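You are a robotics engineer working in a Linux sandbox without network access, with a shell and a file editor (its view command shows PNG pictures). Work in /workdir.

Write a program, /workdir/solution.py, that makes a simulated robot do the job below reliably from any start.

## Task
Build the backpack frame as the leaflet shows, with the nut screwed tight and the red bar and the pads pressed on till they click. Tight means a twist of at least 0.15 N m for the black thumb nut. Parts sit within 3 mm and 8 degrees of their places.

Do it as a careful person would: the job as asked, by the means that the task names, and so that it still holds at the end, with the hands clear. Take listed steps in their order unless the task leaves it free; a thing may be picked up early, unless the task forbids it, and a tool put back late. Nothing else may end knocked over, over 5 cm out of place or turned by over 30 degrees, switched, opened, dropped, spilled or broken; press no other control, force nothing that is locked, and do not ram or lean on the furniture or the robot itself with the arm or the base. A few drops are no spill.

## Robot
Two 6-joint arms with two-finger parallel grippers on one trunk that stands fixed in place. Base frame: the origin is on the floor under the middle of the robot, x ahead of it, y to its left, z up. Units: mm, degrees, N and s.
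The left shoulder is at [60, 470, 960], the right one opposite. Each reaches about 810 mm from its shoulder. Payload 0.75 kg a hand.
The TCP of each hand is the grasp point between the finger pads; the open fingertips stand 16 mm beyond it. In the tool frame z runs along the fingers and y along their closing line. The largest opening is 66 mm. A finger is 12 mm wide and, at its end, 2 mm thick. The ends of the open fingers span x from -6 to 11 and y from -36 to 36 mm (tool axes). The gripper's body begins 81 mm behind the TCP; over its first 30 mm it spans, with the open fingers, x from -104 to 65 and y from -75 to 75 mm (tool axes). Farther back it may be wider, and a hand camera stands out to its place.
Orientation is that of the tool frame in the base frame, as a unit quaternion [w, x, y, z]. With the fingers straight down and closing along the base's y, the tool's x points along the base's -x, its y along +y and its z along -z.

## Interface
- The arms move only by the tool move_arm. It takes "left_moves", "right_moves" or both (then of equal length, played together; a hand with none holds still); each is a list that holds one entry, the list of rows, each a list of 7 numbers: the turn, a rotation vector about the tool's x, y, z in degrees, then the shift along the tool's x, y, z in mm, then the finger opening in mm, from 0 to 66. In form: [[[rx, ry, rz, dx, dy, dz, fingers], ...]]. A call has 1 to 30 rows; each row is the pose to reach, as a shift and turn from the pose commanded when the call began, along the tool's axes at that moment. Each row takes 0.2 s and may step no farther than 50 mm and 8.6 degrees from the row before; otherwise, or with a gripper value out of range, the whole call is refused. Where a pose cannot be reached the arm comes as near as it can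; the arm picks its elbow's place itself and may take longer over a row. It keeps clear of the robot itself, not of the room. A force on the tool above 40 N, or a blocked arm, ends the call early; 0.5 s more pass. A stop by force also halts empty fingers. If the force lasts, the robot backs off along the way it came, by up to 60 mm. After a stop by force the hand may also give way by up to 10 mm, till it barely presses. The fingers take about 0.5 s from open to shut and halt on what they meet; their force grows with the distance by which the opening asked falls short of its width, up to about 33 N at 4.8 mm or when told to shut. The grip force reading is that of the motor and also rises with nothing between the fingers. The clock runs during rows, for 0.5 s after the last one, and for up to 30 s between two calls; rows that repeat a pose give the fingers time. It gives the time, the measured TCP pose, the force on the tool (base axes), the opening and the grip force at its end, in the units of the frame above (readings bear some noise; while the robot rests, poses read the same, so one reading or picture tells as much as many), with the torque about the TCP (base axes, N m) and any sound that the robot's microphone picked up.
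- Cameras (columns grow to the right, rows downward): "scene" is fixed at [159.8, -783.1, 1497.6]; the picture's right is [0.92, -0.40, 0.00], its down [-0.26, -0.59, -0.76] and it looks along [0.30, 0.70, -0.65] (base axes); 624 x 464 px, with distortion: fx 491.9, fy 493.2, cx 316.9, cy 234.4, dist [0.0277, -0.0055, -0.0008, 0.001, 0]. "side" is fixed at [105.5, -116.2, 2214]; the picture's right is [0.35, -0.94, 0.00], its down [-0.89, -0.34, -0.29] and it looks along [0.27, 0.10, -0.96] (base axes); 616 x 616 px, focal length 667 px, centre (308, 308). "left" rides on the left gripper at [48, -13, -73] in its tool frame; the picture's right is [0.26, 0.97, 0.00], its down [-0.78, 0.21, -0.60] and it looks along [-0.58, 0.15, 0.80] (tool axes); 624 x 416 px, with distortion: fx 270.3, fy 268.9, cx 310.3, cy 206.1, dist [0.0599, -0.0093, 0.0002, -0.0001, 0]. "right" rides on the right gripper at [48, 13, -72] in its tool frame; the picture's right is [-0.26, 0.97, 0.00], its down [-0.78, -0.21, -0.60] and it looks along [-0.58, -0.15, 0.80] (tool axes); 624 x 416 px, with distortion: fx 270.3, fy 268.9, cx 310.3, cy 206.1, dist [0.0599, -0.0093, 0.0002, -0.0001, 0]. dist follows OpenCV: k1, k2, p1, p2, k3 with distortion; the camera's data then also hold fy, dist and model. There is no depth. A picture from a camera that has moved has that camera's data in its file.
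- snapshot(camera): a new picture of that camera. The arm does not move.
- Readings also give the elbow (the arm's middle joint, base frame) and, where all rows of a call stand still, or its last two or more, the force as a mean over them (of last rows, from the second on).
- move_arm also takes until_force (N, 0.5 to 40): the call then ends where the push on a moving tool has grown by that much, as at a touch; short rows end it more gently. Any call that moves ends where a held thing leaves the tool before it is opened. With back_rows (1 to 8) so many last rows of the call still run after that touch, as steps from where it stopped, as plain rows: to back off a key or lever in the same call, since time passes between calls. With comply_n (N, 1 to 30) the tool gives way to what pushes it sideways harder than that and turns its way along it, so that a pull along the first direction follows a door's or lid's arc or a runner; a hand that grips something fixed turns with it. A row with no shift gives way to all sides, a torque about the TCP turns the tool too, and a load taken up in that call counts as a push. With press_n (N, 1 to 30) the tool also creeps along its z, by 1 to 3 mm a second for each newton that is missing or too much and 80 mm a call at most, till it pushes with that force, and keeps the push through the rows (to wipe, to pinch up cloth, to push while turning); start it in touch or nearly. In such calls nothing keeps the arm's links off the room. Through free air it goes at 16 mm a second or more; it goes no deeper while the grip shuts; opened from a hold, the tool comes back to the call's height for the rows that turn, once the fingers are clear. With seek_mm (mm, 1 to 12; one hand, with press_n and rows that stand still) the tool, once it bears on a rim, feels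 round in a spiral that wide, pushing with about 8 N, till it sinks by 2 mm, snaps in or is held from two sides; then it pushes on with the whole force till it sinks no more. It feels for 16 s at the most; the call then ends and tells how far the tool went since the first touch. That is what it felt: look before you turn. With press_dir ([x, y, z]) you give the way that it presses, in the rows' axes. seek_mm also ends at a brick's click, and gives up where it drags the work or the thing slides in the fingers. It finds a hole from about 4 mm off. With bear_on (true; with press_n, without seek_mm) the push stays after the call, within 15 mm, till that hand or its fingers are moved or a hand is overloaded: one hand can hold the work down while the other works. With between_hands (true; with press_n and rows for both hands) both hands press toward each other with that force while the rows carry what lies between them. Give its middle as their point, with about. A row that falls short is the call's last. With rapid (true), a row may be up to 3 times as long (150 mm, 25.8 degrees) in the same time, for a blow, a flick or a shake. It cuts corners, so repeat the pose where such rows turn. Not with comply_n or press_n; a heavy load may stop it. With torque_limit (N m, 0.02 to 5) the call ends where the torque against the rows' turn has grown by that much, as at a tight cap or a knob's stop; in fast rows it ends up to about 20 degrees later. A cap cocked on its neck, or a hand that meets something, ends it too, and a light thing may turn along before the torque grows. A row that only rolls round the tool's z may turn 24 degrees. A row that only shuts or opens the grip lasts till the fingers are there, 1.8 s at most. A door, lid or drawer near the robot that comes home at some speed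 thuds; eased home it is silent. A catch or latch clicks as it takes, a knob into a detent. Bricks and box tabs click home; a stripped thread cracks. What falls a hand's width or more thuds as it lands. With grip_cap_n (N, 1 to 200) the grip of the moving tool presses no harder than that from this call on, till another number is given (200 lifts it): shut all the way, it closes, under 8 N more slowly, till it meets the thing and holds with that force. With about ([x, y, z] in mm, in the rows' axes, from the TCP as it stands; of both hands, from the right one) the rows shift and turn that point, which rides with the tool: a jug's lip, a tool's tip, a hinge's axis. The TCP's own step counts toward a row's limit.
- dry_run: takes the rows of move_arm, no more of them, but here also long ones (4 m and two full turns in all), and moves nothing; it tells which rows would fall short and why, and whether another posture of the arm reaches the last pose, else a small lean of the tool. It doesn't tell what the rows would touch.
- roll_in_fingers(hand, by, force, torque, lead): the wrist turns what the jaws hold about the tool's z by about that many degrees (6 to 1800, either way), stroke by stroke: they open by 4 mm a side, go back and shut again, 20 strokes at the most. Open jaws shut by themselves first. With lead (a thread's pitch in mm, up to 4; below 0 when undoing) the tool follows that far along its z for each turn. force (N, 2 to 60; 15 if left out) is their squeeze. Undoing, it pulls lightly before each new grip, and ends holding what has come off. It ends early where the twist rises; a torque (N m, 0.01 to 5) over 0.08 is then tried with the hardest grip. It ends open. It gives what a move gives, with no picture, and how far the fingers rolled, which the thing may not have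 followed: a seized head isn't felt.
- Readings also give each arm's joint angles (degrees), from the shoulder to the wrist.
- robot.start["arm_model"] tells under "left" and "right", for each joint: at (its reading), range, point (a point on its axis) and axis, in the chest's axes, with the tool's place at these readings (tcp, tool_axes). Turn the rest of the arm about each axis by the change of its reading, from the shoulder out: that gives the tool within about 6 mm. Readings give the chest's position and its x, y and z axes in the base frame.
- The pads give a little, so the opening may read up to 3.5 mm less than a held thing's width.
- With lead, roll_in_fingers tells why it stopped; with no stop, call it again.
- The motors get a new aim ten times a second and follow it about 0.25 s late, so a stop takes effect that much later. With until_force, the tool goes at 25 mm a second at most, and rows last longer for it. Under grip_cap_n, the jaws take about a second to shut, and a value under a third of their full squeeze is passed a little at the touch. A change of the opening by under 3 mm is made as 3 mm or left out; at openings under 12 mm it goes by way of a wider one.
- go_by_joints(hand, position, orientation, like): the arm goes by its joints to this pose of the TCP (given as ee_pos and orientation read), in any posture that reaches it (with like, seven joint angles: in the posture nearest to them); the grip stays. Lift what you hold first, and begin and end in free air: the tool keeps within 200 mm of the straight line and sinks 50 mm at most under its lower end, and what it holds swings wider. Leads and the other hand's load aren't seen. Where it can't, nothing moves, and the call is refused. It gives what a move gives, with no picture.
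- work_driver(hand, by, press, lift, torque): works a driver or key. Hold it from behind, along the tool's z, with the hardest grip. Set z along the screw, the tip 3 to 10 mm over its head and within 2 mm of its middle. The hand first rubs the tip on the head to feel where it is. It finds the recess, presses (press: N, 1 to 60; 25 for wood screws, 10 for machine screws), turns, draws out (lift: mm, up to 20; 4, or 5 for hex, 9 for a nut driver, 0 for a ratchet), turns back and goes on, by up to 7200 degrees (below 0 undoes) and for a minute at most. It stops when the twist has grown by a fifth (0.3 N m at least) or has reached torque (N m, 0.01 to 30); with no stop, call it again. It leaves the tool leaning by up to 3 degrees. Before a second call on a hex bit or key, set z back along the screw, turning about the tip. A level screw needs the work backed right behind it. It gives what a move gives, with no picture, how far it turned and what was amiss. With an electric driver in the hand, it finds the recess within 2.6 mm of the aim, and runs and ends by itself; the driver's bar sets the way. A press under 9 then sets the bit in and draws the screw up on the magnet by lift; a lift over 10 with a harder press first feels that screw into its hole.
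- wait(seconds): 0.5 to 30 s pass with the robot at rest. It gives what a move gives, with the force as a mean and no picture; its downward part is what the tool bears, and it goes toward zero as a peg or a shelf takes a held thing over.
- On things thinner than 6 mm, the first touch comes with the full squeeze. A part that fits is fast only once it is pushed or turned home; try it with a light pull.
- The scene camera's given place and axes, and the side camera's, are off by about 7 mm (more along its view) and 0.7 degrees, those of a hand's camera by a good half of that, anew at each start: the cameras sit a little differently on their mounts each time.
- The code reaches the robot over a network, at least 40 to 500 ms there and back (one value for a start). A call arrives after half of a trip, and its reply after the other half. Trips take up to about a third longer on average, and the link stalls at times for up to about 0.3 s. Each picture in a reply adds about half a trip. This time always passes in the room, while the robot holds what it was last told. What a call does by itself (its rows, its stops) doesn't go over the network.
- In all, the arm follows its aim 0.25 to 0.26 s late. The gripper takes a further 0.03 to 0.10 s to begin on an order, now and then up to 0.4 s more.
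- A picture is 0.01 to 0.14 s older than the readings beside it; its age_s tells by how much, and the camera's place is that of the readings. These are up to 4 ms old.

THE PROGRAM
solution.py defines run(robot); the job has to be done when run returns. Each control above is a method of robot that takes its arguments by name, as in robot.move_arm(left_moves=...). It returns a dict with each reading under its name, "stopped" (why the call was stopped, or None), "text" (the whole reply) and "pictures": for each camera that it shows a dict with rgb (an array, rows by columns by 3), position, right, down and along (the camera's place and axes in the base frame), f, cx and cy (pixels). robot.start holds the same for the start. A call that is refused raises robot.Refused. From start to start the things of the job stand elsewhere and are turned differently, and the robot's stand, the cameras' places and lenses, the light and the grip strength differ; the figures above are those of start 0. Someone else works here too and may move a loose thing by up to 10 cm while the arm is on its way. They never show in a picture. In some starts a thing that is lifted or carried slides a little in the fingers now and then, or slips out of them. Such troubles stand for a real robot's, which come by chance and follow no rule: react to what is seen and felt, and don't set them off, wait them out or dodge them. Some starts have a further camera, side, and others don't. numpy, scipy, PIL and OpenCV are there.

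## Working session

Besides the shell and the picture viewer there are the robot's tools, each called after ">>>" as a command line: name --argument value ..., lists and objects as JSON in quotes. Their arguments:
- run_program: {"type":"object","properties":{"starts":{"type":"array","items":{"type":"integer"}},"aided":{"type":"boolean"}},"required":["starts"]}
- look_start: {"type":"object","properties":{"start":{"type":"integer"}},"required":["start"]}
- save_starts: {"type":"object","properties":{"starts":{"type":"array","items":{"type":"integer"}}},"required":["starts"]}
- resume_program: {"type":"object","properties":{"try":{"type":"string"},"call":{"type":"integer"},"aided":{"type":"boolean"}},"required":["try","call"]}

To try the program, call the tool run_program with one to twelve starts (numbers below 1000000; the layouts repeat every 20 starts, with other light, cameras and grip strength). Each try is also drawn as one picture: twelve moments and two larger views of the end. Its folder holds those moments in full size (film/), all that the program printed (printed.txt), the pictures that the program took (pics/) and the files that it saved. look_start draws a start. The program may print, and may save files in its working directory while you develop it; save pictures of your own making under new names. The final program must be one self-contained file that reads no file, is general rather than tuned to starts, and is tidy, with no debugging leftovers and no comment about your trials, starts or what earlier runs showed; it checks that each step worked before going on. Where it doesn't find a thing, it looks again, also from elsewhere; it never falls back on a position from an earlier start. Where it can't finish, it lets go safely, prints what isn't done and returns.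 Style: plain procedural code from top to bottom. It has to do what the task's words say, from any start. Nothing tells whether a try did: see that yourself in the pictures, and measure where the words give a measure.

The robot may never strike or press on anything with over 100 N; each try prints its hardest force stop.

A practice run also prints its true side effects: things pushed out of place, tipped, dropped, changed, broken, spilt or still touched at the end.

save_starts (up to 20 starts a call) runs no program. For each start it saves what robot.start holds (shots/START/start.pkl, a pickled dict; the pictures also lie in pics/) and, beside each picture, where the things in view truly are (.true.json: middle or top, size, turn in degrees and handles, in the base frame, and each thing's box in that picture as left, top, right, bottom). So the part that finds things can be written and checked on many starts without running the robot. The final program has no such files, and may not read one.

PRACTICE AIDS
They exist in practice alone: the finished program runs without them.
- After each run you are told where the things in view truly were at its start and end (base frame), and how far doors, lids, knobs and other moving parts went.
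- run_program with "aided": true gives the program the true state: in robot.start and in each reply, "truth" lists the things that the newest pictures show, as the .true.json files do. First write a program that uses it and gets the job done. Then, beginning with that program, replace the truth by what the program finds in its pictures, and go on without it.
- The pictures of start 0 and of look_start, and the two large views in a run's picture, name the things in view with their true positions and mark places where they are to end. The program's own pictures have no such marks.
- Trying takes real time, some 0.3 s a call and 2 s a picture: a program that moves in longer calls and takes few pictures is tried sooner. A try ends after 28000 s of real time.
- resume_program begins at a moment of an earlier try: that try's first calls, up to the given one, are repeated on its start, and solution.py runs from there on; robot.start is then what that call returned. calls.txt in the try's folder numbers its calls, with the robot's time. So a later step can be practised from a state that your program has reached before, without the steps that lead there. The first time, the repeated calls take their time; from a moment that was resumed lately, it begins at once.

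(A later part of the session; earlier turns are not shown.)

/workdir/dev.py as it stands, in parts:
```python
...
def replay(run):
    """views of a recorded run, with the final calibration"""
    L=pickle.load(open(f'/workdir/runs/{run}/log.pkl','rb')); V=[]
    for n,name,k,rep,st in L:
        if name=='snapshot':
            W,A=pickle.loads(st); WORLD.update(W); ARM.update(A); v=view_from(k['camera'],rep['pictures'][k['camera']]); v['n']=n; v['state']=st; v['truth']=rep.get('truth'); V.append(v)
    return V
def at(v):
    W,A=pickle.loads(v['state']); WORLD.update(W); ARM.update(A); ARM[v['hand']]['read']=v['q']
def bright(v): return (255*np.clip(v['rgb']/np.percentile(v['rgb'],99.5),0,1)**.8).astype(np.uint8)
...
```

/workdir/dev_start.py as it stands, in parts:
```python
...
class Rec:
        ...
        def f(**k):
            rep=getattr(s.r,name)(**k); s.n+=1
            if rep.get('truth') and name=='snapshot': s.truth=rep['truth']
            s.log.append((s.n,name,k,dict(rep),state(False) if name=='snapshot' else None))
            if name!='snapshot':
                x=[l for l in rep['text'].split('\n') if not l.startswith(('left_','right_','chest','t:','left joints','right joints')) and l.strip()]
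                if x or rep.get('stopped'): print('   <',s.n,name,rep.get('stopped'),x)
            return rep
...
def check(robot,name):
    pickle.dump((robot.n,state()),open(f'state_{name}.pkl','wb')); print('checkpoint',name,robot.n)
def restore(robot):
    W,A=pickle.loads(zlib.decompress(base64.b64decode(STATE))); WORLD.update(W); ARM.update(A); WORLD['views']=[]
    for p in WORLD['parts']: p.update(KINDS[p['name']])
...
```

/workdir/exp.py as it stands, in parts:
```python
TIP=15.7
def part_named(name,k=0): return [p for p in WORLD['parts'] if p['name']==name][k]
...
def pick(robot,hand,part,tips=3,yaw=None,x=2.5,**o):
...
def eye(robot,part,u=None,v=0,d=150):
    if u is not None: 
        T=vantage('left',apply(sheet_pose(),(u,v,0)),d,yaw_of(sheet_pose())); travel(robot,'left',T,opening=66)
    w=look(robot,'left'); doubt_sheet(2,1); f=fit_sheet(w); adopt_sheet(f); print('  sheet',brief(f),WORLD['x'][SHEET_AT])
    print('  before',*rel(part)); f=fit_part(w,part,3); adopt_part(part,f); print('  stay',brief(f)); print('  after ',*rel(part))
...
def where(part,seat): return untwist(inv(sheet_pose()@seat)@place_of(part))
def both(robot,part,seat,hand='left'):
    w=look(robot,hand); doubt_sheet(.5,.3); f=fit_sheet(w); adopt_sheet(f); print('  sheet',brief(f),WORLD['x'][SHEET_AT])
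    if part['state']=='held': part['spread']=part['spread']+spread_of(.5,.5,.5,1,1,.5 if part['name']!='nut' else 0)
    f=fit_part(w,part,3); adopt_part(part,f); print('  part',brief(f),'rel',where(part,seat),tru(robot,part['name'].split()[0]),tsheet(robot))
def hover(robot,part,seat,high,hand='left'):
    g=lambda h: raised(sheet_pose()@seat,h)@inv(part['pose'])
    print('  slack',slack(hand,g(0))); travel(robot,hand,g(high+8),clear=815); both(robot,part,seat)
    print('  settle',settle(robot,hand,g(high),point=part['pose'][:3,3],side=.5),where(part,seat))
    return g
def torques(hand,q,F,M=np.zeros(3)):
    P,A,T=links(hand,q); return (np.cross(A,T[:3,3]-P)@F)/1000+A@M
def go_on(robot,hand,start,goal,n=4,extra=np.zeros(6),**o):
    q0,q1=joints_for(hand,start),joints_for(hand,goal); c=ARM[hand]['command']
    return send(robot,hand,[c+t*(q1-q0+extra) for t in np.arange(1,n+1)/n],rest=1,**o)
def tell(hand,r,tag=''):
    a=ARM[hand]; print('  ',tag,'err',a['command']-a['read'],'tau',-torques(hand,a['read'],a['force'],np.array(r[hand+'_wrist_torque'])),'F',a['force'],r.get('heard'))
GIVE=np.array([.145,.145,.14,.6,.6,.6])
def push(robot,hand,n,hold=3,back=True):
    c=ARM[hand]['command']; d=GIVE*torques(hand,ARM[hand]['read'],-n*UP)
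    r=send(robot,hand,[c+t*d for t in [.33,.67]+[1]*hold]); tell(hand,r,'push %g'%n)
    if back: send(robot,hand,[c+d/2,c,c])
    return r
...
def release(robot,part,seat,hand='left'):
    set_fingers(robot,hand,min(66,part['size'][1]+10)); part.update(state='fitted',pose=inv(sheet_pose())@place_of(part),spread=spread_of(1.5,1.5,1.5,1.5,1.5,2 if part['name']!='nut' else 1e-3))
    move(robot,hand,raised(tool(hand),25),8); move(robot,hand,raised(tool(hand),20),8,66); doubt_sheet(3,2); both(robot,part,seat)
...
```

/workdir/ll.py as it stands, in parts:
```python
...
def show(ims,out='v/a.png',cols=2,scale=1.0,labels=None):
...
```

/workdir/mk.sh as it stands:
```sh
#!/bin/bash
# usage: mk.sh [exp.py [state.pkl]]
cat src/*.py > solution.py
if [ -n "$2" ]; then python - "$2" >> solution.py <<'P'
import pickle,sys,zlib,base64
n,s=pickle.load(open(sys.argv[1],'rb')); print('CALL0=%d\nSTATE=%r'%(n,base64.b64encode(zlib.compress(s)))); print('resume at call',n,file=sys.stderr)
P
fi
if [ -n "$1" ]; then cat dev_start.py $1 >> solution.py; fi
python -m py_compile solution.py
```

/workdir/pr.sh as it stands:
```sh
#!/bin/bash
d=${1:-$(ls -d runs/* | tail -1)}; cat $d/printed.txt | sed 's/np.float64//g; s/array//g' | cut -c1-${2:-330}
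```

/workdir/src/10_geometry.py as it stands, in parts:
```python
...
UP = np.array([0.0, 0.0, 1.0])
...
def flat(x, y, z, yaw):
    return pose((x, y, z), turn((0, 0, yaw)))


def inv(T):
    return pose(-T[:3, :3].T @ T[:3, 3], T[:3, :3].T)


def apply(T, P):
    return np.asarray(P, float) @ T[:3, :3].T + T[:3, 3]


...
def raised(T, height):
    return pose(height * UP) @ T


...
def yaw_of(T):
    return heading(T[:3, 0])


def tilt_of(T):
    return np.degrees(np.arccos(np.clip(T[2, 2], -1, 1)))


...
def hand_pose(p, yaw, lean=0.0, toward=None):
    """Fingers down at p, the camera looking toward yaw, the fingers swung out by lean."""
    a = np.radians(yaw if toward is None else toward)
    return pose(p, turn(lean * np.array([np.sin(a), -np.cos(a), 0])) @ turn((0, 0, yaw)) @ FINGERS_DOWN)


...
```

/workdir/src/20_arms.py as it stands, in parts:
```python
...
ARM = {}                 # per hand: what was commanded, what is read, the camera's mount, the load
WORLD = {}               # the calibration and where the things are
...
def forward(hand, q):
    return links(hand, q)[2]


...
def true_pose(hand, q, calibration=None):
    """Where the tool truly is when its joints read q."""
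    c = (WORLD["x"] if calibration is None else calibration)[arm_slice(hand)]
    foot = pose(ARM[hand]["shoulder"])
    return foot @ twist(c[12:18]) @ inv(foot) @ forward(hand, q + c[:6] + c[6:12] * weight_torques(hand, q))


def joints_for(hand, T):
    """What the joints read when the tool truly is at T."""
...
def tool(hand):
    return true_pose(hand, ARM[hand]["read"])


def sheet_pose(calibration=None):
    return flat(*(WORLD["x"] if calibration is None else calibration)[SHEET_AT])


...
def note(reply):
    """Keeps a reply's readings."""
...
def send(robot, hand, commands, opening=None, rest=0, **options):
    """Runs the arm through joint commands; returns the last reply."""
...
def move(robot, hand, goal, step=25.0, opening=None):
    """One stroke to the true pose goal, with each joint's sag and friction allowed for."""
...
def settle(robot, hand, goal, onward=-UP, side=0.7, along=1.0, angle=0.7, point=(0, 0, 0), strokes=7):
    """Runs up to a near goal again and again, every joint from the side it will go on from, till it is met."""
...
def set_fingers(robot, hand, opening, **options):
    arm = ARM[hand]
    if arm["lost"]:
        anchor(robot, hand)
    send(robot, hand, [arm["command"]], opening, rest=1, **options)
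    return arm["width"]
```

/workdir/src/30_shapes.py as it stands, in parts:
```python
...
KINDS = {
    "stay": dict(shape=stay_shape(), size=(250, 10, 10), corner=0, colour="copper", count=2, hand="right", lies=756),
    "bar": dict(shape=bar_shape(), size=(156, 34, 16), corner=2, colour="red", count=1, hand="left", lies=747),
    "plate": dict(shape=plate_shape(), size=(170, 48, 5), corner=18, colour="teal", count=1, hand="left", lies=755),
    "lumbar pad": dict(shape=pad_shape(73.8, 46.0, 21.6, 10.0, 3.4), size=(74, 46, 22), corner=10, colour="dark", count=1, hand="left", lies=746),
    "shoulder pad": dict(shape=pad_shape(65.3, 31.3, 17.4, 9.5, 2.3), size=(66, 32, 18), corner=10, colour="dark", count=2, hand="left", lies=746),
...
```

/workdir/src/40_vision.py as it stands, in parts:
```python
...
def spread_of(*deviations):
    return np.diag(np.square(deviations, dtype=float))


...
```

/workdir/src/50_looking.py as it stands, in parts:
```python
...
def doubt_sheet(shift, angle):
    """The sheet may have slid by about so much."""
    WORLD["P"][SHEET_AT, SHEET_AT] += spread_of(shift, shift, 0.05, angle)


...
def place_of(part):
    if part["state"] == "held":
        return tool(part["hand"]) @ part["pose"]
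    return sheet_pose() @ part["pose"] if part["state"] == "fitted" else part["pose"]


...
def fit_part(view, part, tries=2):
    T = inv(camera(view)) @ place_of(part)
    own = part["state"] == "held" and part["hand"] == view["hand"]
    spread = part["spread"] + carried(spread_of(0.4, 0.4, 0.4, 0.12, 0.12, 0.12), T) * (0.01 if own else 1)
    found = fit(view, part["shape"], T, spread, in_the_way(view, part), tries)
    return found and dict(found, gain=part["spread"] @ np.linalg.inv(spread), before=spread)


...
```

>>> resume_program --try "016_start18" --call 250 --aided true

```text
start 18: the program ran to its end; ended at 558 s after 67 calls; force stops 0; side effects: frame nut is still touched; picture: runs/019_start18/film.png
truly, at the start (base frame, mm): frame stay middle [491.0, -273.0, 761.0], turned 106.0 degrees; frame stay middle [507.0, -331.0, 761.0], turned 106.0 degrees; teal hip plate middle [580.0, 450.0, 758.0], turned -90.0 degrees; red top bar middle [585.0, 365.0, 756.0], turned -90.0 degrees; black thumb nut middle [471.0, 309.0, 752.0], turned 166.0 degrees; shoulder pad middle [448.0, 453.0, 757.0], turned -90.0 degrees; shoulder pad middle [385.0, 453.0, 757.0], turned -90.0 degrees; lumbar pad middle [382.0, 297.0, 756.0], turned 171.0 degrees; pad board middle [520.0, 405.0, 748.0], turned -90.0 degrees; backpack frame sheet middle [520.0, 130.0, 755.0], turned -90.0 degrees; stay board middle [499.0, -303.0, 750.0], turned -74.0 degrees
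truly, at the end (base frame, mm): frame stay middle [387.0, 151.0, 749.0], turned 146.0 degrees; frame stay middle [489.0, 81.0, 749.0], turned 146.0 degrees; teal hip plate middle [478.0, 175.0, 759.0], turned -120.0 degrees; red top bar middle [364.0, 6.0, 752.0], turned -124.0 degrees; black thumb nut middle [478.0, 175.0, 769.0], turned 2.0 degrees; shoulder pad middle [448.0, 453.0, 757.0], turned -90.0 degrees; shoulder pad middle [385.0, 453.0, 757.0], turned -90.0 degrees; lumbar pad middle [382.0, 297.0, 756.0], turned 171.0 degrees; backpack frame sheet middle [432.0, 107.0, 755.0], turned -124.0 degrees; pad board middle [520.0, 405.0, 748.0], turned -90.0 degrees; stay board middle [499.0, -303.0, 750.0], turned -74.0 degrees; leaflet middle [821.0, 13.0, 873.0], turned -94.0 degrees; teal cord lock barrel middle [660.0, -595.0, 764.0], turned -90.0 degrees; red cord lock barrel middle [720.0, -595.0, 764.0], turned -90.0 degrees; barrel block middle [720.0, -595.0, 746.0], turned -90.0 degrees
  0.02,  0.01, -0.01, -0.11])) [ 428.30  107.15  743.61 -124.18]
  part (50, np.float64(0.86), array([ 0.43,  0.06, -1.66, -0.02, -0.02, -0.02])) rel [-0.46 -0.53  6.85  0.10  1.01 -0.00] [([478.0, 175.0, 773.0], -61.0, 0)] [([432.0, 107.0, 755.0], -124.0, 0)]
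  settle True
   turn 115 q5 114.7 tq 0.029 F [-4.10  1.60  1.80] tcp [-83.68  -0.01  39.93] w 23.8 None 459.8
   turn -115 q5 -114.6 tq -0.050 F [-7.70  5.00  1.40] tcp [-83.87  -1.56  38.66] w 35.6 None 463.7
  settle True
   turn 115 q5 114.8 tq -0.022 F [ 1.30 -1.40  4.60] tcp [-84.11   0.29  40.12] w 23.4 None 478.8
   turn -115 q5 -114.8 tq -0.000 F [ 1.10 -1.70  1.50] tcp [-84.12  -0.28  38.23] w 36.4 None 482.7
  settle True
   turn 115 q5 114.7 tq -0.005 F [ 1.00 -0.10  5.60] tcp [-83.31   0.50  37.72] w 24.5 None 492.3
   turn -115 q5 -114.3 tq -0.031 F [ 2.00 -1.90  2.30] tcp [-83.33  -1.07  35.63] w 36.4 None 496.2
  sheet (72, np.float64(0.95), array([ 0.09,  0.25, -0.03, -0.03, -0.00, -0.21])) [ 428.51  106.90  743.61 -124.40]
  part (41, np.float64(0.72), array([ 0.37,  0.25, -2.58, -0.01, -0.01, -0.01])) rel [-0.39 -0.44  4.31  0.08  1.03 -0.00] [([479.0, 174.0, 771.0], -30.0, 0)] [([432.0, 107.0, 755.0], -125.0, 0)]
  settle True
   turn 115 q5 114.7 tq 0.062 F [ 2.70 -2.90  3.80] tcp [-83.94   0.38  37.32] w 23.4 None 508.9
   turn -115 q5 -114.4 tq -0.020 F [-0.70  0.30  3.80] tcp [-78.26  -1.60  34.57] w 36.4 None 512.8
  settle True
   turn 115 q5 114.3 tq 0.021 F [ 0.80  0.20  3.20] tcp [-86.38   0.26  39.03] w 23.4 None 526.8
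   turn -115 q5 -114.6 tq -0.041 F [-0.50  0.30  2.60] tcp [-84.29  -0.70  37.04] w 35.6 None 530.8
  sheet (69, np.float64(0.89), array([-0.26, -0.16,  0.10, -0.04,  0.02,  0.81])) [ 428.61  107.12  743.64 -123.60]
  part (42, np.float64(0.82), array([ 0.24,  0.20, -1.62, -0.01, -0.02, -0.01])) rel [-0.34 -0.37  2.71  0.06  1.02 -0.00] [([477.0, 175.0, 769.0], -128.0, 0)] [([432.0, 107.0, 755.0], -124.0, 0)]
  settle True
   turn 115 q5 114.3 tq 0.063 F [ 3.80 -2.10  5.40] tcp [-84.12   0.66  38.41] w 24.1 None 548.6
   turn -115 q5 -114.7 tq -0.001 F [-1.40  1.40  1.30] tcp [-83.61  -0.65  36.71] w 36.0 None 552.5
  sheet (69, np.float64(0.94), array([ 0.08,  0.28,  0.07, -0.03,  0.01, -0.15])) [ 428.85  106.85  743.66 -123.75]
  part (39, np.float64(0.76), array([ 0.21,  0.23, -0.72, -0.00, -0.02, -0.01])) rel [-0.29 -0.30  1.99  0.04  1.02 -0.00] [([478.0, 175.0, 769.0], 2.0, 0)] [([432.0, 107.0, 755.0], -124.0, 0)]
  settle True
checkpoint nearly 317
```

```bash
cd /workdir && cat > exp0.py <<'E'
def main(robot):
    restore(robot); note(robot.start); h='left'; A=ARM[h]
    p=part_named('nut'); seat=flat(-82,0,18,yaw_of(inv(sheet_pose())@place_of(p)))
    def tq(r): return -np.array(r['left_wrist_torque'])@forward(h,A['read'])[:3,2]
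    def over(high,q5):
        G=hand_pose(apply(sheet_pose(),(-82,0,high+TIP)),0); q=joints_for(h,G); q[5]=q5; return true_pose(h,q)
    E6=np.eye(6)[5]; done=False
    for i in range(4):
        c=A['command']; F=GIVE*torques(h,A['read'],-12*UP); send(robot,h,[c+F/2,c+F],rest=1)
        for k in range(1,24):
            r=send(robot,h,[c+F+E6*(10*k-5),c+F+E6*10*k],rest=2)
            print('   q5 %.1f lag %.2f tq %.3f'%(A['read'][5],A['command'][5]-A['read'][5],tq(r)),'F',A['force'],'tcp',apply(inv(sheet_pose())@tool(h),(0,0,0)),'w',A['width'],r.get('heard'))
            if tq(r)>0.45: done=True; break
        send(robot,h,[A['command']-F-E6*(A['command'][5]-A['read'][5])],rest=1)
        set_fingers(robot,h,44); c=A['command']; send(robot,h,[c+E6*(-115-c[5])*t for t in np.arange(1,12)/11])
        p['spread']=spread_of(.3,.3,3,.3,.3,1e-3); doubt_sheet(2,2); both(robot,p,seat)
        if done: break
        print('  settle',settle(robot,h,over(24,-115),side=.6)); set_fingers(robot,h,0)
    move(robot,h,raised(tool(h),50),10,66)
    check(robot,'tight')
E
cat xlib.py exp0.py > exp.py && ./mk.sh exp.py runs/019_start18/state_nearly.pkl
```

```text
resume at call 317
```

>>> resume_program --try "019_start18" --call 317 --aided true

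```text
start 18: the program ran to its end; ended at 615 s after 40 calls; force stops 0; side effects: none; picture: runs/020_start18/film.png
truly, at the start (base frame, mm): frame stay middle [491.0, -273.0, 761.0], turned 106.0 degrees; frame stay middle [507.0, -331.0, 761.0], turned 106.0 degrees; teal hip plate middle [580.0, 450.0, 758.0], turned -90.0 degrees; red top bar middle [585.0, 365.0, 756.0], turned -90.0 degrees; black thumb nut middle [471.0, 309.0, 752.0], turned 166.0 degrees; shoulder pad middle [448.0, 453.0, 757.0], turned -90.0 degrees; shoulder pad middle [385.0, 453.0, 757.0], turned -90.0 degrees; lumbar pad middle [382.0, 297.0, 756.0], turned 171.0 degrees; pad board middle [520.0, 405.0, 748.0], turned -90.0 degrees; backpack frame sheet middle [520.0, 130.0, 755.0], turned -90.0 degrees; stay board middle [499.0, -303.0, 750.0], turned -74.0 degrees
truly, at the end (base frame, mm): frame stay middle [386.0, 152.0, 749.0], turned 146.0 degrees; frame stay middle [489.0, 81.0, 749.0], turned 145.0 degrees; teal hip plate middle [478.0, 175.0, 759.0], turned -121.0 degrees; red top bar middle [362.0, 7.0, 752.0], turned -124.0 degrees; black thumb nut middle [478.0, 175.0, 768.0], turned 145.0 degrees; shoulder pad middle [448.0, 453.0, 757.0], turned -90.0 degrees; shoulder pad middle [385.0, 453.0, 757.0], turned -90.0 degrees; lumbar pad middle [382.0, 297.0, 756.0], turned 171.0 degrees; backpack frame sheet middle [432.0, 107.0, 755.0], turned -125.0 degrees; stay board middle [499.0, -303.0, 750.0], turned -74.0 degrees; pad board middle [520.0, 405.0, 748.0], turned -90.0 degrees; leaflet middle [821.0, 13.0, 873.0], turned -94.0 degrees; teal cord lock barrel middle [660.0, -595.0, 764.0], turned -90.0 degrees; red cord lock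 barrel middle [720.0, -595.0, 764.0], turned -90.0 degrees; barrel block middle [720.0, -595.0, 746.0], turned -90.0 degrees
.00  -0.55  39.01] w 23.4 None
   q5 -65.6 lag 0.45 tq 0.070 F [ 2.10 -1.90 15.80] tcp [-82.03  -0.69  39.01] w 23.4 None
   q5 -55.5 lag 0.45 tq 0.060 F [ 0.50 -2.00 16.10] tcp [-82.45  -0.97  38.91] w 23.4 None
   q5 -45.6 lag 0.47 tq 0.008 F [ 1.50 -1.20 16.00] tcp [-82.59  -1.09  38.90] w 23.4 None
   q5 -35.5 lag 0.38 tq -0.001 F [ 1.20 -1.30 15.40] tcp [-82.73  -1.07  38.80] w 23.4 None
   q5 -25.8 lag 0.73 tq 0.038 F [ 2.30 -1.80 15.70] tcp [-82.91  -1.18  38.80] w 23.4 None
   q5 -15.3 lag 0.19 tq 0.060 F [ 1.30 -2.20 15.30] tcp [-82.80  -1.13  38.80] w 23.4 None
   q5 -5.5 lag 0.44 tq 0.040 F [ 2.30 -1.70 14.50] tcp [-83.01  -1.02  38.70] w 23.4 None
   q5 4.4 lag 0.54 tq 0.100 F [-3.60  3.50 12.40] tcp [-83.17  -1.13  38.70] w 23.4 None
   q5 14.4 lag 0.54 tq 0.088 F [-2.20  0.40 13.40] tcp [-83.37  -1.02  38.71] w 23.4 None
   q5 24.4 lag 0.47 tq 0.058 F [-1.40  1.60 14.70] tcp [-83.47  -0.85  38.71] w 23.4 None
   q5 34.4 lag 0.48 tq 0.019 F [ 1.90 -1.70 15.30] tcp [-83.66  -0.74  38.60] w 23.4 None
   q5 44.2 lag 0.74 tq 0.072 F [-3.50  2.60 10.30] tcp [-83.65  -0.73  38.71] w 23.4 None
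   q5 54.0 lag 0.90 tq 0.028 F [ 3.80 -2.40 13.70] tcp [-83.83  -0.48  38.59] w 23.4 None
   q5 64.0 lag 0.90 tq 0.039 F [ 2.90 -2.00 15.20] tcp [-83.91  -0.17  38.60] w 23.4 None
   q5 74.2 lag 0.73 tq 0.049 F [ 3.90 -2.70 15.00] tcp [-83.93   0.06  38.60] w 23.4 None
   q5 83.9 lag 1.05 tq 0.120 F [-2.90  2.10 11.10] tcp [-83.93   0.06  38.60] w 23.4 None
   q5 93.0 lag 1.89 tq 0.260 F [ 0.80 -0.60 11.60] tcp [-83.98   0.15  38.48] w 23.4 None
   q5 102.4 lag 2.45 tq 0.319 F [-3.40  2.40 11.20] tcp [-84.02   0.24  38.10] w 23.4 None
   q5 112.0 lag 2.91 tq 0.330 F [ 0.20 -0.30 10.90] tcp [-84.96   0.22  37.50] w 23.8 None
  sheet (74, np.float64(0.91), array([ 0.16, -1.04,  0.10, -0.02, -0.01, -0.51])) [ 427.95  107.27  743.68 -124.26]
  part (47, np.float64(0.91), array([ 0.05,  0.10, -0.92,  0.01, -0.02, -0.00])) rel [-0.29 -0.26  1.08  0.04  1.01 -0.00] [([478.0, 175.0, 768.0], 147.0, 0)] [([431.0, 107.0, 755.0], -124.0, 0)]
  settle True
   q5 -108.5 lag 3.27 tq 0.458 F [-1.40  1.00 11.40] tcp [-83.13   0.28  38.95] w 23.8 None
  sheet (73, np.float64(0.88), array([-0.37,  0.01,  0.07, -0.00, -0.00, -0.29])) [ 428.17  107.56  743.70 -124.55]
  part (47, np.float64(0.91), array([ 0.10, -0.03,  0.05,  0.00, -0.02, -0.00])) rel [-0.26 -0.27  1.13  0.04  0.99 -0.00] [([478.0, 175.0, 768.0], 145.0, 0)] [([432.0, 107.0, 755.0], -125.0, 0)]
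checkpoint tight 357
```

```bash
cd /workdir && ./pr.sh "" 200
```

```text
   q5 -105.6 lag 0.52 tq 0.069 F [ 3.70 -4.00 14.60] tcp [-81.87  -0.20  39.19] w 23.4 None
   q5 -95.6 lag 0.47 tq 0.031 F [-2.90  1.80 12.20] tcp [-81.85  -0.42  39.19] w 23.4 None
   q5 -85.8 lag 0.74 tq -0.001 F [ 2.40 -2.10 17.10] tcp [-81.93  -0.49  39.01] w 23.4 None
   q5 -75.6 lag 0.51 tq 0.000 F [ 2.50 -0.80 14.70] tcp [-82.00  -0.55  39.01] w 23.4 None
   q5 -65.6 lag 0.45 tq 0.070 F [ 2.10 -1.90 15.80] tcp [-82.03  -0.69  39.01] w 23.4 None
   q5 -55.5 lag 0.45 tq 0.060 F [ 0.50 -2.00 16.10] tcp [-82.45  -0.97  38.91] w 23.4 None
   q5 -45.6 lag 0.47 tq 0.008 F [ 1.50 -1.20 16.00] tcp [-82.59  -1.09  38.90] w 23.4 None
   q5 -35.5 lag 0.38 tq -0.001 F [ 1.20 -1.30 15.40] tcp [-82.73  -1.07  38.80] w 23.4 None
   q5 -25.8 lag 0.73 tq 0.038 F [ 2.30 -1.80 15.70] tcp [-82.91  -1.18  38.80] w 23.4 None
   q5 -15.3 lag 0.19 tq 0.060 F [ 1.30 -2.20 15.30] tcp [-82.80  -1.13  38.80] w 23.4 None
   q5 -5.5 lag 0.44 tq 0.040 F [ 2.30 -1.70 14.50] tcp [-83.01  -1.02  38.70] w 23.4 None
   q5 4.4 lag 0.54 tq 0.100 F [-3.60  3.50 12.40] tcp [-83.17  -1.13  38.70] w 23.4 None
   q5 14.4 lag 0.54 tq 0.088 F [-2.20  0.40 13.40] tcp [-83.37  -1.02  38.71] w 23.4 None
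   q5 24.4 lag 0.47 tq 0.058 F [-1.40  1.60 14.70] tcp [-83.47  -0.85  38.71] w 23.4 None
   q5 34.4 lag 0.48 tq 0.019 F [ 1.90 -1.70 15.30] tcp [-83.66  -0.74  38.60] w 23.4 None
   q5 44.2 lag 0.74 tq 0.072 F [-3.50  2.60 10.30] tcp [-83.65  -0.73  38.71] w 23.4 None
   q5 54.0 lag 0.90 tq 0.028 F [ 3.80 -2.40 13.70] tcp [-83.83  -0.48  38.59] w 23.4 None
   q5 64.0 lag 0.90 tq 0.039 F [ 2.90 -2.00 15.20] tcp [-83.91  -0.17  38.60] w 23.4 None
   q5 74.2 lag 0.73 tq 0.049 F [ 3.90 -2.70 15.00] tcp [-83.93   0.06  38.60] w 23.4 None
   q5 83.9 lag 1.05 tq 0.120 F [-2.90  2.10 11.10] tcp [-83.93   0.06  38.60] w 23.4 None
   q5 93.0 lag 1.89 tq 0.260 F [ 0.80 -0.60 11.60] tcp [-83.98   0.15  38.48] w 23.4 None
   q5 102.4 lag 2.45 tq 0.319 F [-3.40  2.40 11.20] tcp [-84.02   0.24  38.10] w 23.4 None
   q5 112.0 lag 2.91 tq 0.330 F [ 0.20 -0.30 10.90] tcp [-84.96   0.22  37.50] w 23.8 None
  sheet (74, (0.91), ([ 0.16, -1.04,  0.10, -0.02, -0.01, -0.51])) [ 427.95  107.27  743.68 -124.26]
  part (47, (0.91), ([ 0.05,  0.10, -0.92,  0.01, -0.02, -0.00])) rel [-0.29 -0.26  1.08  0.04  1.01 -0.00] [([478.0, 175.0, 768.0], 147.0, 0)] [([431.0, 107.0, 755.0], -124.0, 0)]
  settle True
   q5 -108.5 lag 3.27 tq 0.458 F [-1.40  1.00 11.40] tcp [-83.13   0.28  38.95] w 23.8 None
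  sheet (73, (0.88), ([-0.37,  0.01,  0.07, -0.00, -0.00, -0.29])) [ 428.17  107.56  743.70 -124.55]
  part (47, (0.91), ([ 0.10, -0.03,  0.05,  0.00, -0.02, -0.00])) rel [-0.26 -0.27  1.13  0.04  0.99 -0.00] [([478.0, 175.0, 768.0], 145.0, 0)] [([432.0, 107.0, 755.0], -125.0, 0)]
checkpoint tight 357
```

```bash
cd /workdir && cat > exp0.py <<'E'
def main(robot):
    restore(robot); note(robot.start); h='left'; A=ARM[h]
    for name,k,seat in (('lumbar pad',0,flat(-18,0,0,90)),('shoulder pad',0,flat(62,-27,0,0)),('shoulder pad',1,flat(62,27,0,0))):
        p=part_named(name,k); print('====',name,p['pose'][:3,3],tilt_of(p['pose']))
        pick(robot,h,p,tips=5)
        seat=max((seat,seat@flat(0,0,0,180)),key=lambda s: -abs(joints_for(h,sheet_pose()@s@inv(p['pose']))[5]))
        g=hover(robot,p,seat,30); both(robot,p,seat)
        print('  settle',settle(robot,h,g(10),point=p['pose'][:3,3],side=.5),where(p,seat)); both(robot,p,seat)
        if k==0 and name=='lumbar pad': check(robot,'padhover')
        last=10
        for z in (6,3,0,-2):
            r=go_on(robot,h,g(last),g(z),3); last=z; tell(h,r,'z %g'%z); print('      ',where(p,seat))
        for n in (8,14,20,26):
            r=push(robot,h,n); print('      ',where(p,seat),[x[3].get('heard') for x in robot.log[-2:]])
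            if any(x[3].get('heard') for x in robot.log[-2:]): break
        both(robot,p,seat)
        go_on(robot,h,g(-2),g(0),2); release(robot,p,seat)
    check(robot,'pads')
E
cat xlib.py exp0.py > exp.py && ./mk.sh exp.py runs/020_start18/state_tight.pkl
```

```text
resume at call 357
```

>>> resume_program --try "020_start18" --call 357 --aided true

```text
start 18: the program ran to its end; ended at 776 s after 113 calls; force stops 0; side effects: none; picture: runs/021_start18/film.png
truly, at the start (base frame, mm): frame stay middle [491.0, -273.0, 761.0], turned 106.0 degrees; frame stay middle [507.0, -331.0, 761.0], turned 106.0 degrees; teal hip plate middle [580.0, 450.0, 758.0], turned -90.0 degrees; red top bar middle [585.0, 365.0, 756.0], turned -90.0 degrees; black thumb nut middle [471.0, 309.0, 752.0], turned 166.0 degrees; shoulder pad middle [448.0, 453.0, 757.0], turned -90.0 degrees; shoulder pad middle [385.0, 453.0, 757.0], turned -90.0 degrees; lumbar pad middle [382.0, 297.0, 756.0], turned 171.0 degrees; pad board middle [520.0, 405.0, 748.0], turned -90.0 degrees; backpack frame sheet middle [520.0, 130.0, 755.0], turned -90.0 degrees; stay board middle [499.0, -303.0, 750.0], turned -74.0 degrees
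truly, at the end (base frame, mm): frame stay middle [391.0, 145.0, 749.0], turned 146.0 degrees; frame stay middle [494.0, 76.0, 749.0], turned 146.0 degrees; teal hip plate middle [482.0, 170.0, 759.0], turned -120.0 degrees; red top bar middle [369.0, 0.0, 752.0], turned -124.0 degrees; black thumb nut middle [482.0, 170.0, 768.0], turned 146.0 degrees; shoulder pad middle [380.0, 65.0, 753.0], turned -124.0 degrees; shoulder pad middle [425.0, 35.0, 753.0], turned -124.0 degrees; lumbar pad middle [447.0, 117.0, 755.0], turned -124.0 degrees; backpack frame sheet middle [437.0, 102.0, 755.0], turned -124.0 degrees; stay board middle [499.0, -303.0, 750.0], turned -74.0 degrees; teal cord lock barrel middle [660.0, -595.0, 764.0], turned -90.0 degrees; pad board middle [520.0, 405.0, 748.0], turned -90.0 degrees; leaflet middle [821.0, 13.0, 873.0], turned -94.0 degrees; red cord lock barrel middle [720.0, -595.0, 764.0], turned -90.0 degrees; barrel block middle [720.0, -595.0, 746.0], turned -90.0 degrees
float64(0.93), array([-0.22,  0.12,  0.01, -0.01,  0.01,  0.06])) [ 432.12  103.91  743.70 -124.53]
  part (70, np.float64(0.8), array([ 0.05,  0.13,  0.09,  0.96, -0.34, -0.13])) rel [-0.69 -1.31 30.47  0.72 -0.35 -0.00] [([378.0, 68.0, 753.0], -125.0, 0), ([423.0, 36.0, 782.0], -124.0, 2)] [([435.0, 104.0, 755.0], -124.0, 0)]
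  settle True [ 0.29  0.08  9.61  0.08 -0.16 -0.12]
  sheet (40, np.float64(1.0), array([ 0.14,  0.04,  0.04, -0.02, -0.00, -0.06])) [ 432.10  103.77  743.70 -124.58]
  part (32, np.float64(0.37), array([-0.15,  0.17,  0.19,  0.42,  1.10, -0.07])) rel [-0.22 -1.74  9.35  0.05 -0.22 -0.06] [([378.0, 68.0, 753.0], -125.0, 0), ([424.0, 36.0, 761.0], -125.0, 1)] [([435.0, 104.0, 755.0], -124.0, 0)]
   z 6 err [ 0.26 -0.61  0.17 -0.40 -0.31  0.45] tau [-0.38  1.69  0.89 -0.13 -0.06 -0.03] F [ 1.00 -0.10  3.10] None
       [ 0.36  0.15  5.60  0.08 -0.16  0.09]
   z 3 err [ 0.22 -0.57  0.20 -0.40 -0.38  0.42] tau [ 0.34  2.17  0.58  0.09 -0.56  0.02] F [-1.80  1.20  4.80] None
       [ 0.69  0.01  3.10  0.08 -0.16  0.09]
   z 0 err [ 0.13 -0.30  0.18 -0.14 -0.56  0.33] tau [ 0.01  2.27 -1.47 -0.17 -2.46 -0.00] F [-8.00  9.80  8.20] None
       [ 0.61 -0.20  2.67  0.07  0.10  0.18]
   z -2 err [ 0.16 -0.09  0.14 -0.24 -0.59  0.31] tau [ 0.23  5.06  1.60 -0.09 -0.97  0.04] F [-2.90  2.80 10.60] None
       [ 0.50 -0.60  2.56 -0.08  0.04  0.09]
   push 8 err [ 0.16  0.59  0.34 -0.19 -0.25  0.39] tau [  0.22  10.60   5.89   0.05   0.48   0.06] F [ 1.90 -3.10 17.90] None
       [ 0.10 -1.88  2.52 -0.29  0.14  0.24] [None, None]
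   < 463 move_arm None ['heard: snap']
   push 14 err [ 0.10  0.98  0.62 -0.04 -0.07  0.32] tau [ 0.24 10.77  5.42 -0.03  0.18  0.04] F [-0.50 -0.20 18.70] snap
       [ 0.20 -1.49  1.44 -0.13  0.20  0.24] ['snap', None]
  sheet (42, np.float64(0.95), array([ 0.44,  2.71,  0.21,  0.06, -0.01,  0.22])) [ 433.69  102.20  743.68 -124.36]
  part (50, np.float64(0.58), array([ 0.01, -0.06, -0.63, -0.01, -0.63,  0.45])) rel [ 0.00 -0.94  1.35 -0.22  0.17  0.02] [([380.0, 65.0, 753.0], -124.0, 0), ([425.0, 35.0, 753.0], -124.0, 0)] [([437.0, 102.0, 755.0], -124.0, 0)]
  sheet (49, np.float64(0.9), array([ 0.57,  0.35,  0.07, -0.02, -0.01,  0.39])) [ 433.70  101.52  743.69 -123.97]
  part (35, np.float64(0.44), array([-0.84, -2.68,  1.46,  0.73,  0.25, -0.41])) rel [ 1.05  2.84 -1.77  0.07  0.10  0.11] [([380.0, 65.0, 753.0], -124.0, 0), ([425.0, 35.0, 753.0], -124.0, 0)] [([437.0, 102.0, 755.0], -124.0, 0)]
checkpoint pads 470
```

```bash
cd /workdir && ./pr.sh "" 230
```

```text
==== lumbar pad [ 379.86  296.58  739.65] 4.871482940486089
  look lumbar pad (90, (0.81), ([ 2.04,  1.09,  6.48, -1.58, -4.01,  0.72])) [ 379.37  298.25  746.05] 80.46181394578379 8.159945581248772
  look lumbar pad (88, (0.8), ([ 0.23,  0.03,  0.60,  0.13, -0.42,  0.02])) [ 379.37  298.38  746.64] 80.47416952401255 8.594794504050407
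  settle True
  miss ((0.6612567554432878), (0.8674712210516873), (0.3059177144572005))
  width 45.4
  before [  2.71   0.71  19.14  13.24  -1.74 179.50]
  in hand (114, (0.96), ([ 1.10,  1.84, -0.43,  1.06,  0.74, -0.56])) [ 3.85 -1.14 19.37] [-0.13  0.04 -0.99] w 45.4
  slack 14.845235321706536
  sheet (70, (0.99), ([-0.25,  0.02,  0.04, -0.00,  0.02, -0.04])) [ 428.26  107.68  743.71 -124.59]
  part (67, (0.57), ([-0.09, -0.11, -0.04, -0.01,  0.10, -0.12])) rel [-1.94  0.91 39.28  0.18  0.33  0.11] [([443.0, 120.0, 793.0], -124.0, 0)] [([432.0, 107.0, 755.0], -125.0, 0)]
  settle True [ 0.13  0.38 29.69 -0.07 -0.17  0.06]
  sheet (58, (0.94), ([-0.35,  0.16,  0.03,  0.01,  0.02, -0.02])) [ 428.50  107.83  743.72 -124.61]
  part (60, (0.51), ([-0.09, -0.20, -0.10, -0.06,  0.31, -0.07])) rel [-0.57 -0.10 29.55 -0.17 -0.15 -0.01] [([442.0, 122.0, 783.0], -125.0, 0)] [([432.0, 107.0, 755.0], -125.0, 0)]
  settle False [ 0.84 -0.28 10.16 -0.14 -0.32  0.12]
  sheet (68, (0.97), ([-0.00, -0.00,  0.16,  0.01, -0.02, -0.08])) [ 428.54  107.85  743.75 -124.68]
  part (33, (0.28), ([ 0.13, -0.30, -0.03, -0.04, -0.42, -0.24])) rel [ 0.32 -0.49 10.11 -0.16 -0.31  0.15] [([442.0, 123.0, 764.0], -124.0, 1)] [([432.0, 107.0, 755.0], -125.0, 0)]
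checkpoint padhover 383
   z 6 err [ 0.30 -0.58  0.02 -0.13 -0.48  0.27] tau [ 0.61  0.43 -0.30  0.19 -0.45  0.01] F [-2.00  0.20  1.80] None
       [ 1.05 -0.28  5.51 -0.26 -0.36  0.20]
   z 3 err [ 0.32 -0.55  0.03 -0.13 -0.51  0.28] tau [ 0.00  1.42  0.17  0.08 -0.45  0.06] F [-1.40  1.10  3.80] None
       [ 1.06 -0.15  2.81 -0.26 -0.36  0.20]
   z 0 err [ 0.24 -0.20 -0.03  0.09 -0.57  0.03] tau [ 0.03  2.61  0.15  0.04 -0.83  0.02] F [-3.10  2.70  7.00] None
       [ 0.41 -0.10  2.58 -0.08 -0.17  0.16]
   z -2 err [ 0.29 -0.01  0.03  0.01 -0.72  0.12] tau [ 0.63  4.02  0.66  0.20 -0.92  0.01] F [-4.40  2.40 10.10] None
       [-0.08  0.17  2.47 -0.12 -0.06  0.16]
   push 8 err [ 0.30  0.52  0.30 -0.09 -0.22  0.18] tau [-0.01  7.86  3.62 -0.04 -0.07  0.02] F [-1.00  0.90 16.20] None
       [-0.98  0.46  1.93 -0.09  0.20  0.15] [None, None]
   < 390 move_arm None ['heard: snap']
   push 14 err [ 0.28  0.89  0.54 -0.04 -0.13  0.10] tau [-0.25  8.45  2.89 -0.00 -0.42  0.01] F [-4.00  4.50 18.10] snap
       [-0.64  0.32  1.26 -0.02 -0.03  0.04] ['snap', None]
  sheet (59, (0.98), ([-0.20,  0.93,  0.06,  0.03, -0.07, -0.00])) [ 429.35  107.60  743.74 -124.70]
  part (31, (0.26), ([-0.02, -0.01,  0.19,  0.91,  0.55, -0.27])) rel [-0.43 -0.00  0.92 -0.02  0.02  0.09] [([443.0, 122.0, 755.0], -124.0, 0)] [([433.0, 107.0, 755.0], -125.0, 0)]
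  sheet (112, (1.0), ([ 0.20,  0.49, -0.02,  0.00,  0.00, -0.08])) [ 429.62  107.16  743.74 -124.78]
  part (36, (0.35), ([-3.28, -0.85,  4.09, -0.19,  1.10,  0.45])) rel [ 0.98  0.07 -0.75  0.02 -0.14  0.05] [([443.0, 122.0, 755.0], -124.0, 0)] [([433.0, 107.0, 755.0], -125.0, 0)]
==== shoulder pad [ 446.48  454.76  744.35] 3.4358259718880744
  look shoulder pad (80, (0.91), ([-0.40,  0.57,  4.90,  1.91, -0.14, -0.09])) [ 445.64  454.35  749.00] 90.06244917871662 1.6596842533293643
  look shoulder pad (75, (0.91), ([ 0.09,  0.21,  0.12,  0.50, -0.09,  0.02])) [ 445.44  454.43  749.11] 90.08575712493705 1.2965998453817282
  settle True
  miss ((0.8728539819512732), (0.3709376975250507), (0.2696881256504126))
  width 31.0
  before [   3.22    0.97   19.71   -1.59   -1.35 -179.86]
  in hand (86, (1.0), ([ 0.07,  1.79,  0.24,  0.14,  0.42,  0.22])) [ 3.30 -0.82 19.50] [-0.01 -0.01 -1.00] w 31.0
  slack 20.482400242804278
  sheet (80, (1.0), ([-0.09,  0.67, -0.05,  0.03,  0.02, -0.19])) [ 429.95  106.90  743.71 -124.95]
  part (43, (0.51), ([ 0.25,  1.25,  0.36, -0.87,  1.08, -0.04])) rel [-1.92 -1.54 38.47 -0.08  0.05  0.05] [([375.0, 69.0, 786.0], -125.0, 1), ([385.0, 453.0, 757.0], -90.0, 0)] [([433.0, 107.0, 755.0], -125.0, 0)]
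  settle True [-0.16  0.33 29.84  0.21 -0.06  0.13]
  sheet (71, (1.0), ([ 0.43,  0.37,  0.08,  0.04,  0.00, -0.12])) [ 429.90  106.52  743.72 -125.06]
  part (46, (0.55), ([ 0.36,  0.38, -2.81, -0.13, -2.20,  0.69])) rel [-0.91 -1.18 29.71  0.19 -0.05  0.23] [([376.0, 70.0, 777.0], -125.0, 1), ([385.0, 453.0, 757.0], -90.0, 0)] [([433.0, 107.0, 755.0], -125.0, 0)]
  settle False [ 0.16  0.47  8.18  0.17 -0.16 -0.02]
  sheet (52, (0.98), ([ 0.37,  0.97,  0.16,  0.06, -0.01,  0.18])) [ 430.29  105.86  743.72 -124.88]
  part (21, (0.24), ([ 0.27,  0.03,  1.31,  1.24,  2.39, -0.15])) rel [-0.10 -0.47  8.06  0.07 -0.15 -0.30] [([376.0, 70.0, 756.0], -125.0, 1), ([385.0, 453.0, 757.0], -90.0, 0)] [([433.0, 106.0, 755.0], -124.0, 0)]
   z 6 err [ 0.18 -0.40  0.30 -0.34 -0.68  0.50] tau [ 0.34  2.88  0.73 -0.00 -0.66 -0.04] F [-1.90  1.50  6.90] None
       [ 0.50  0.93  6.83  0.02 -0.21 -0.19]
   z 3 err [ 0.13 -0.14  0.38 -0.18 -0.93  0.37] tau [ 0.07  4.29  0.55 -0.06 -1.32  0.02] F [-3.60  4.40 10.90] None
       [ 0.28  0.44  6.51 -0.03 -0.06 -0.20]
   z 0 err [ 0.15  0.28  0.16 -0.24 -0.66  0.58] tau [ 0.10  6.71  2.59 -0.05 -0.70  0.03] F [-1.70  1.80 14.50] None
       [-0.06 -0.66  6.24 -0.50  0.03 -0.04]
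   z -2 err [ 0.15  0.46  0.22 -0.25 -0.90  0.58] tau [-0.03  6.94  1.30 -0.10 -1.79  0.03] F [-4.70  6.10 17.00] None
       [-0.09 -0.80  6.14 -0.50  0.03 -0.04]
   < 427 move_arm None ['heard: snap']
   push 8 err [ 0.14  1.04  0.30 -0.19 -0.41  0.55] tau [ 0.10  8.89  2.56 -0.11 -1.34  0.05] F [-4.70  5.60 20.00] snap
       [-0.33 -1.04  5.04 -0.45  0.14 -0.04] ['snap', None]
  sheet (51, (0.98), ([ 0.89,  2.77,  0.02,  0.08, -0.01,  0.35])) [ 431.66  103.98  743.70 -124.52]
  part (30, (0.36), ([-0.08,  0.26, -3.03,  0.23,  0.99, -0.40])) rel [ 0.01 -0.56  5.14 -0.53  0.06 -0.47] [([378.0, 68.0, 753.0], -125.0, 0), ([385.0, 453.0, 757.0], -90.0, 0)] [([435.0, 104.0, 755.0], -124.0, 0)]
  sheet (85, (1.0), ([-0.05,  0.58,  0.12,  0.02,  0.01, -0.17])) [ 432.10  103.74  743.72 -124.69]
  part (38, (0.47), ([-2.05, -4.41,  2.41,  0.71,  0.11,  0.25])) rel [ 1.85  4.43 -2.67  0.33 -0.10 -0.45] [([378.0, 68.0, 753.0], -125.0, 0), ([385.0, 453.0, 757.0], -90.0, 0)] [([435.0, 104.0, 755.0], -124.0, 0)]
==== shoulder pad [ 386.31  454.83  746.83] 11.613576948993286
  look shoulder pad (76, (0.86), ([-0.35,  1.78,  2.52,  4.14,  1.20, -0.58])) [ 384.12  454.40  748.91] 89.83938484360071 7.386715548475467
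  look shoulder pad (77, (0.88), ([-0.05,  0.96, -0.22,  1.62,  0.17,  0.00])) [ 383.23  454.36  748.59] 89.82431604945184 5.771391669996307
  settle True
  miss ((1.1599487785252998), (-0.14301448560752306), (0.4966686135633932))
  width 31.0
  before [   2.81    1.35   20.26    0.35    8.89  179.62]
  in hand (80, (0.92), ([ 1.79,  1.78,  0.92,  2.09, -1.08,  0.36])) [ 4.59 -0.52 19.52] [-0.02 -0.06 -1.00] w 31.0
  slack 6.617925112262469
  sheet (42, (0.89), ([ 0.01, -0.22, -0.06, -0.01, -0.00,  0.11])) [ 431.93  103.85  743.71 -124.59]
  part (75, (0.87), ([-0.17,  0.13, -0.54,  1.79,  1.24, -0.18])) rel [-0.54 -4.35 41.37  1.25  1.50 -0.42] [([378.0, 68.0, 753.0], -125.0, 0), ([426.0, 34.0, 793.0], -125.0, 3)] [([435.0, 104.0, 755.0], -124.0, 0)]
  settle True [-0.05  0.31 30.66 -0.21 -0.03  0.32]
  sheet (38, (0.93), ([-0.22,  0.12,  0.01, -0.01,  0.01,  0.06])) [ 432.12  103.91  743.70 -124.53]
  part (70, (0.8), ([ 0.05,  0.13,  0.09,  0.96, -0.34, -0.13])) rel [-0.69 -1.31 30.47  0.72 -0.35 -0.00] [([378.0, 68.0, 753.0], -125.0, 0), ([423.0, 36.0, 782.0], -124.0, 2)] [([435.0, 104.0, 755.0], -124.0, 0)]
  settle True [ 0.29  0.08  9.61  0.08 -0.16 -0.12]
  sheet (40, (1.0), ([ 0.14,  0.04,  0.04, -0.02, -0.00, -0.06])) [ 432.10  103.77  743.70 -124.58]
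  part (32, (0.37), ([-0.15,  0.17,  0.19,  0.42,  1.10, -0.07])) rel [-0.22 -1.74  9.35  0.05 -0.22 -0.06] [([378.0, 68.0, 753.0], -125.0, 0), ([424.0, 36.0, 761.0], -125.0, 1)] [([435.0, 104.0, 755.0], -124.0, 0)]
   z 6 err [ 0.26 -0.61  0.17 -0.40 -0.31  0.45] tau [-0.38  1.69  0.89 -0.13 -0.06 -0.03] F [ 1.00 -0.10  3.10] None
       [ 0.36  0.15  5.60  0.08 -0.16  0.09]
   z 3 err [ 0.22 -0.57  0.20 -0.40 -0.38  0.42] tau [ 0.34  2.17  0.58  0.09 -0.56  0.02] F [-1.80  1.20  4.80] None
       [ 0.69  0.01  3.10  0.08 -0.16  0.09]
   z 0 err [ 0.13 -0.30  0.18 -0.14 -0.56  0.33] tau [ 0.01  2.27 -1.47 -0.17 -2.46 -0.00] F [-8.00  9.80  8.20] None
       [ 0.61 -0.20  2.67  0.07  0.10  0.18]
   z -2 err [ 0.16 -0.09  0.14 -0.24 -0.59  0.31] tau [ 0.23  5.06  1.60 -0.09 -0.97  0.04] F [-2.90  2.80 10.60] None
       [ 0.50 -0.60  2.56 -0.08  0.04  0.09]
   push 8 err [ 0.16  0.59  0.34 -0.19 -0.25  0.39] tau [  0.22  10.60   5.89   0.05   0.48   0.06] F [ 1.90 -3.10 17.90] None
       [ 0.10 -1.88  2.52 -0.29  0.14  0.24] [None, None]
   < 463 move_arm None ['heard: snap']
   push 14 err [ 0.10  0.98  0.62 -0.04 -0.07  0.32] tau [ 0.24 10.77  5.42 -0.03  0.18  0.04] F [-0.50 -0.20 18.70] snap
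       [ 0.20 -1.49  1.44 -0.13  0.20  0.24] ['snap', None]
  sheet (42, (0.95), ([ 0.44,  2.71,  0.21,  0.06, -0.01,  0.22])) [ 433.69  102.20  743.68 -124.36]
  part (50, (0.58), ([ 0.01, -0.06, -0.63, -0.01, -0.63,  0.45])) rel [ 0.00 -0.94  1.35 -0.22  0.17  0.02] [([380.0, 65.0, 753.0], -124.0, 0), ([425.0, 35.0, 753.0], -124.0, 0)] [([437.0, 102.0, 755.0], -124.0, 0)]
  sheet (49, (0.9), ([ 0.57,  0.35,  0.07, -0.02, -0.01,  0.39])) [ 433.70  101.52  743.69 -123.97]
  part (35, (0.44), ([-0.84, -2.68,  1.46,  0.73,  0.25, -0.41])) rel [ 1.05  2.84 -1.77  0.07  0.10  0.11] [([380.0, 65.0, 753.0], -124.0, 0), ([425.0, 35.0, 753.0], -124.0, 0)] [([437.0, 102.0, 755.0], -124.0, 0)]
checkpoint pads 470
```

```bash
cd /workdir && cat > t.py <<'E'
exec(open('dev.py').read())
V=replay('021_start18'); ims=[]; lab=[]
print([v['n'] for v in V])
for v in V:
    at(v)
    for p in WORLD['parts']: p.update(KINDS[p['name']])
    held=[p for p in WORLD['parts'] if p['state']=='held']
    if held and v['n'] in (371,383,411,414,417,422,449,456):
        p=held[0]; p['spread']=spread_of(2,2,2,3,3,3); f=fit_part(v,p,3); print(v['n'],round(f['met']),round(f['share'],2),f['x'])
    if held: ims.append(bright(v)[60:416,100:524]); lab.append(v['n'])
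ll.show(ims[:12],cols=4,labels=lab)
E
python t.py
```

```text
[361, 363, 368, 371, 375, 383, 392, 397, 401, 403, 408, 411, 414, 422, 429, 434, 438, 440, 446, 449, 452, 456, 465, 470]
371 67 0.57 [-0.08 -0.13 -0.06 -0.06  0.12 -0.14]
383 34 0.29 [ 0.30 -0.33  0.34 -0.01 -1.06 -0.37]
411 71 0.83 [-0.07  0.08 -3.96  0.41  0.16 -0.17]
414 55 0.65 [-0.12  0.16 -4.08  1.04  0.35 -0.22]
422 24 0.29 [-0.62  1.49  0.20  0.31  3.78 -1.27]
449 77 0.89 [-0.20  0.27 -0.57  2.52  1.44 -0.24]
456 34 0.39 [-0.16 -0.21  0.01 -0.02  1.80  0.93]
```

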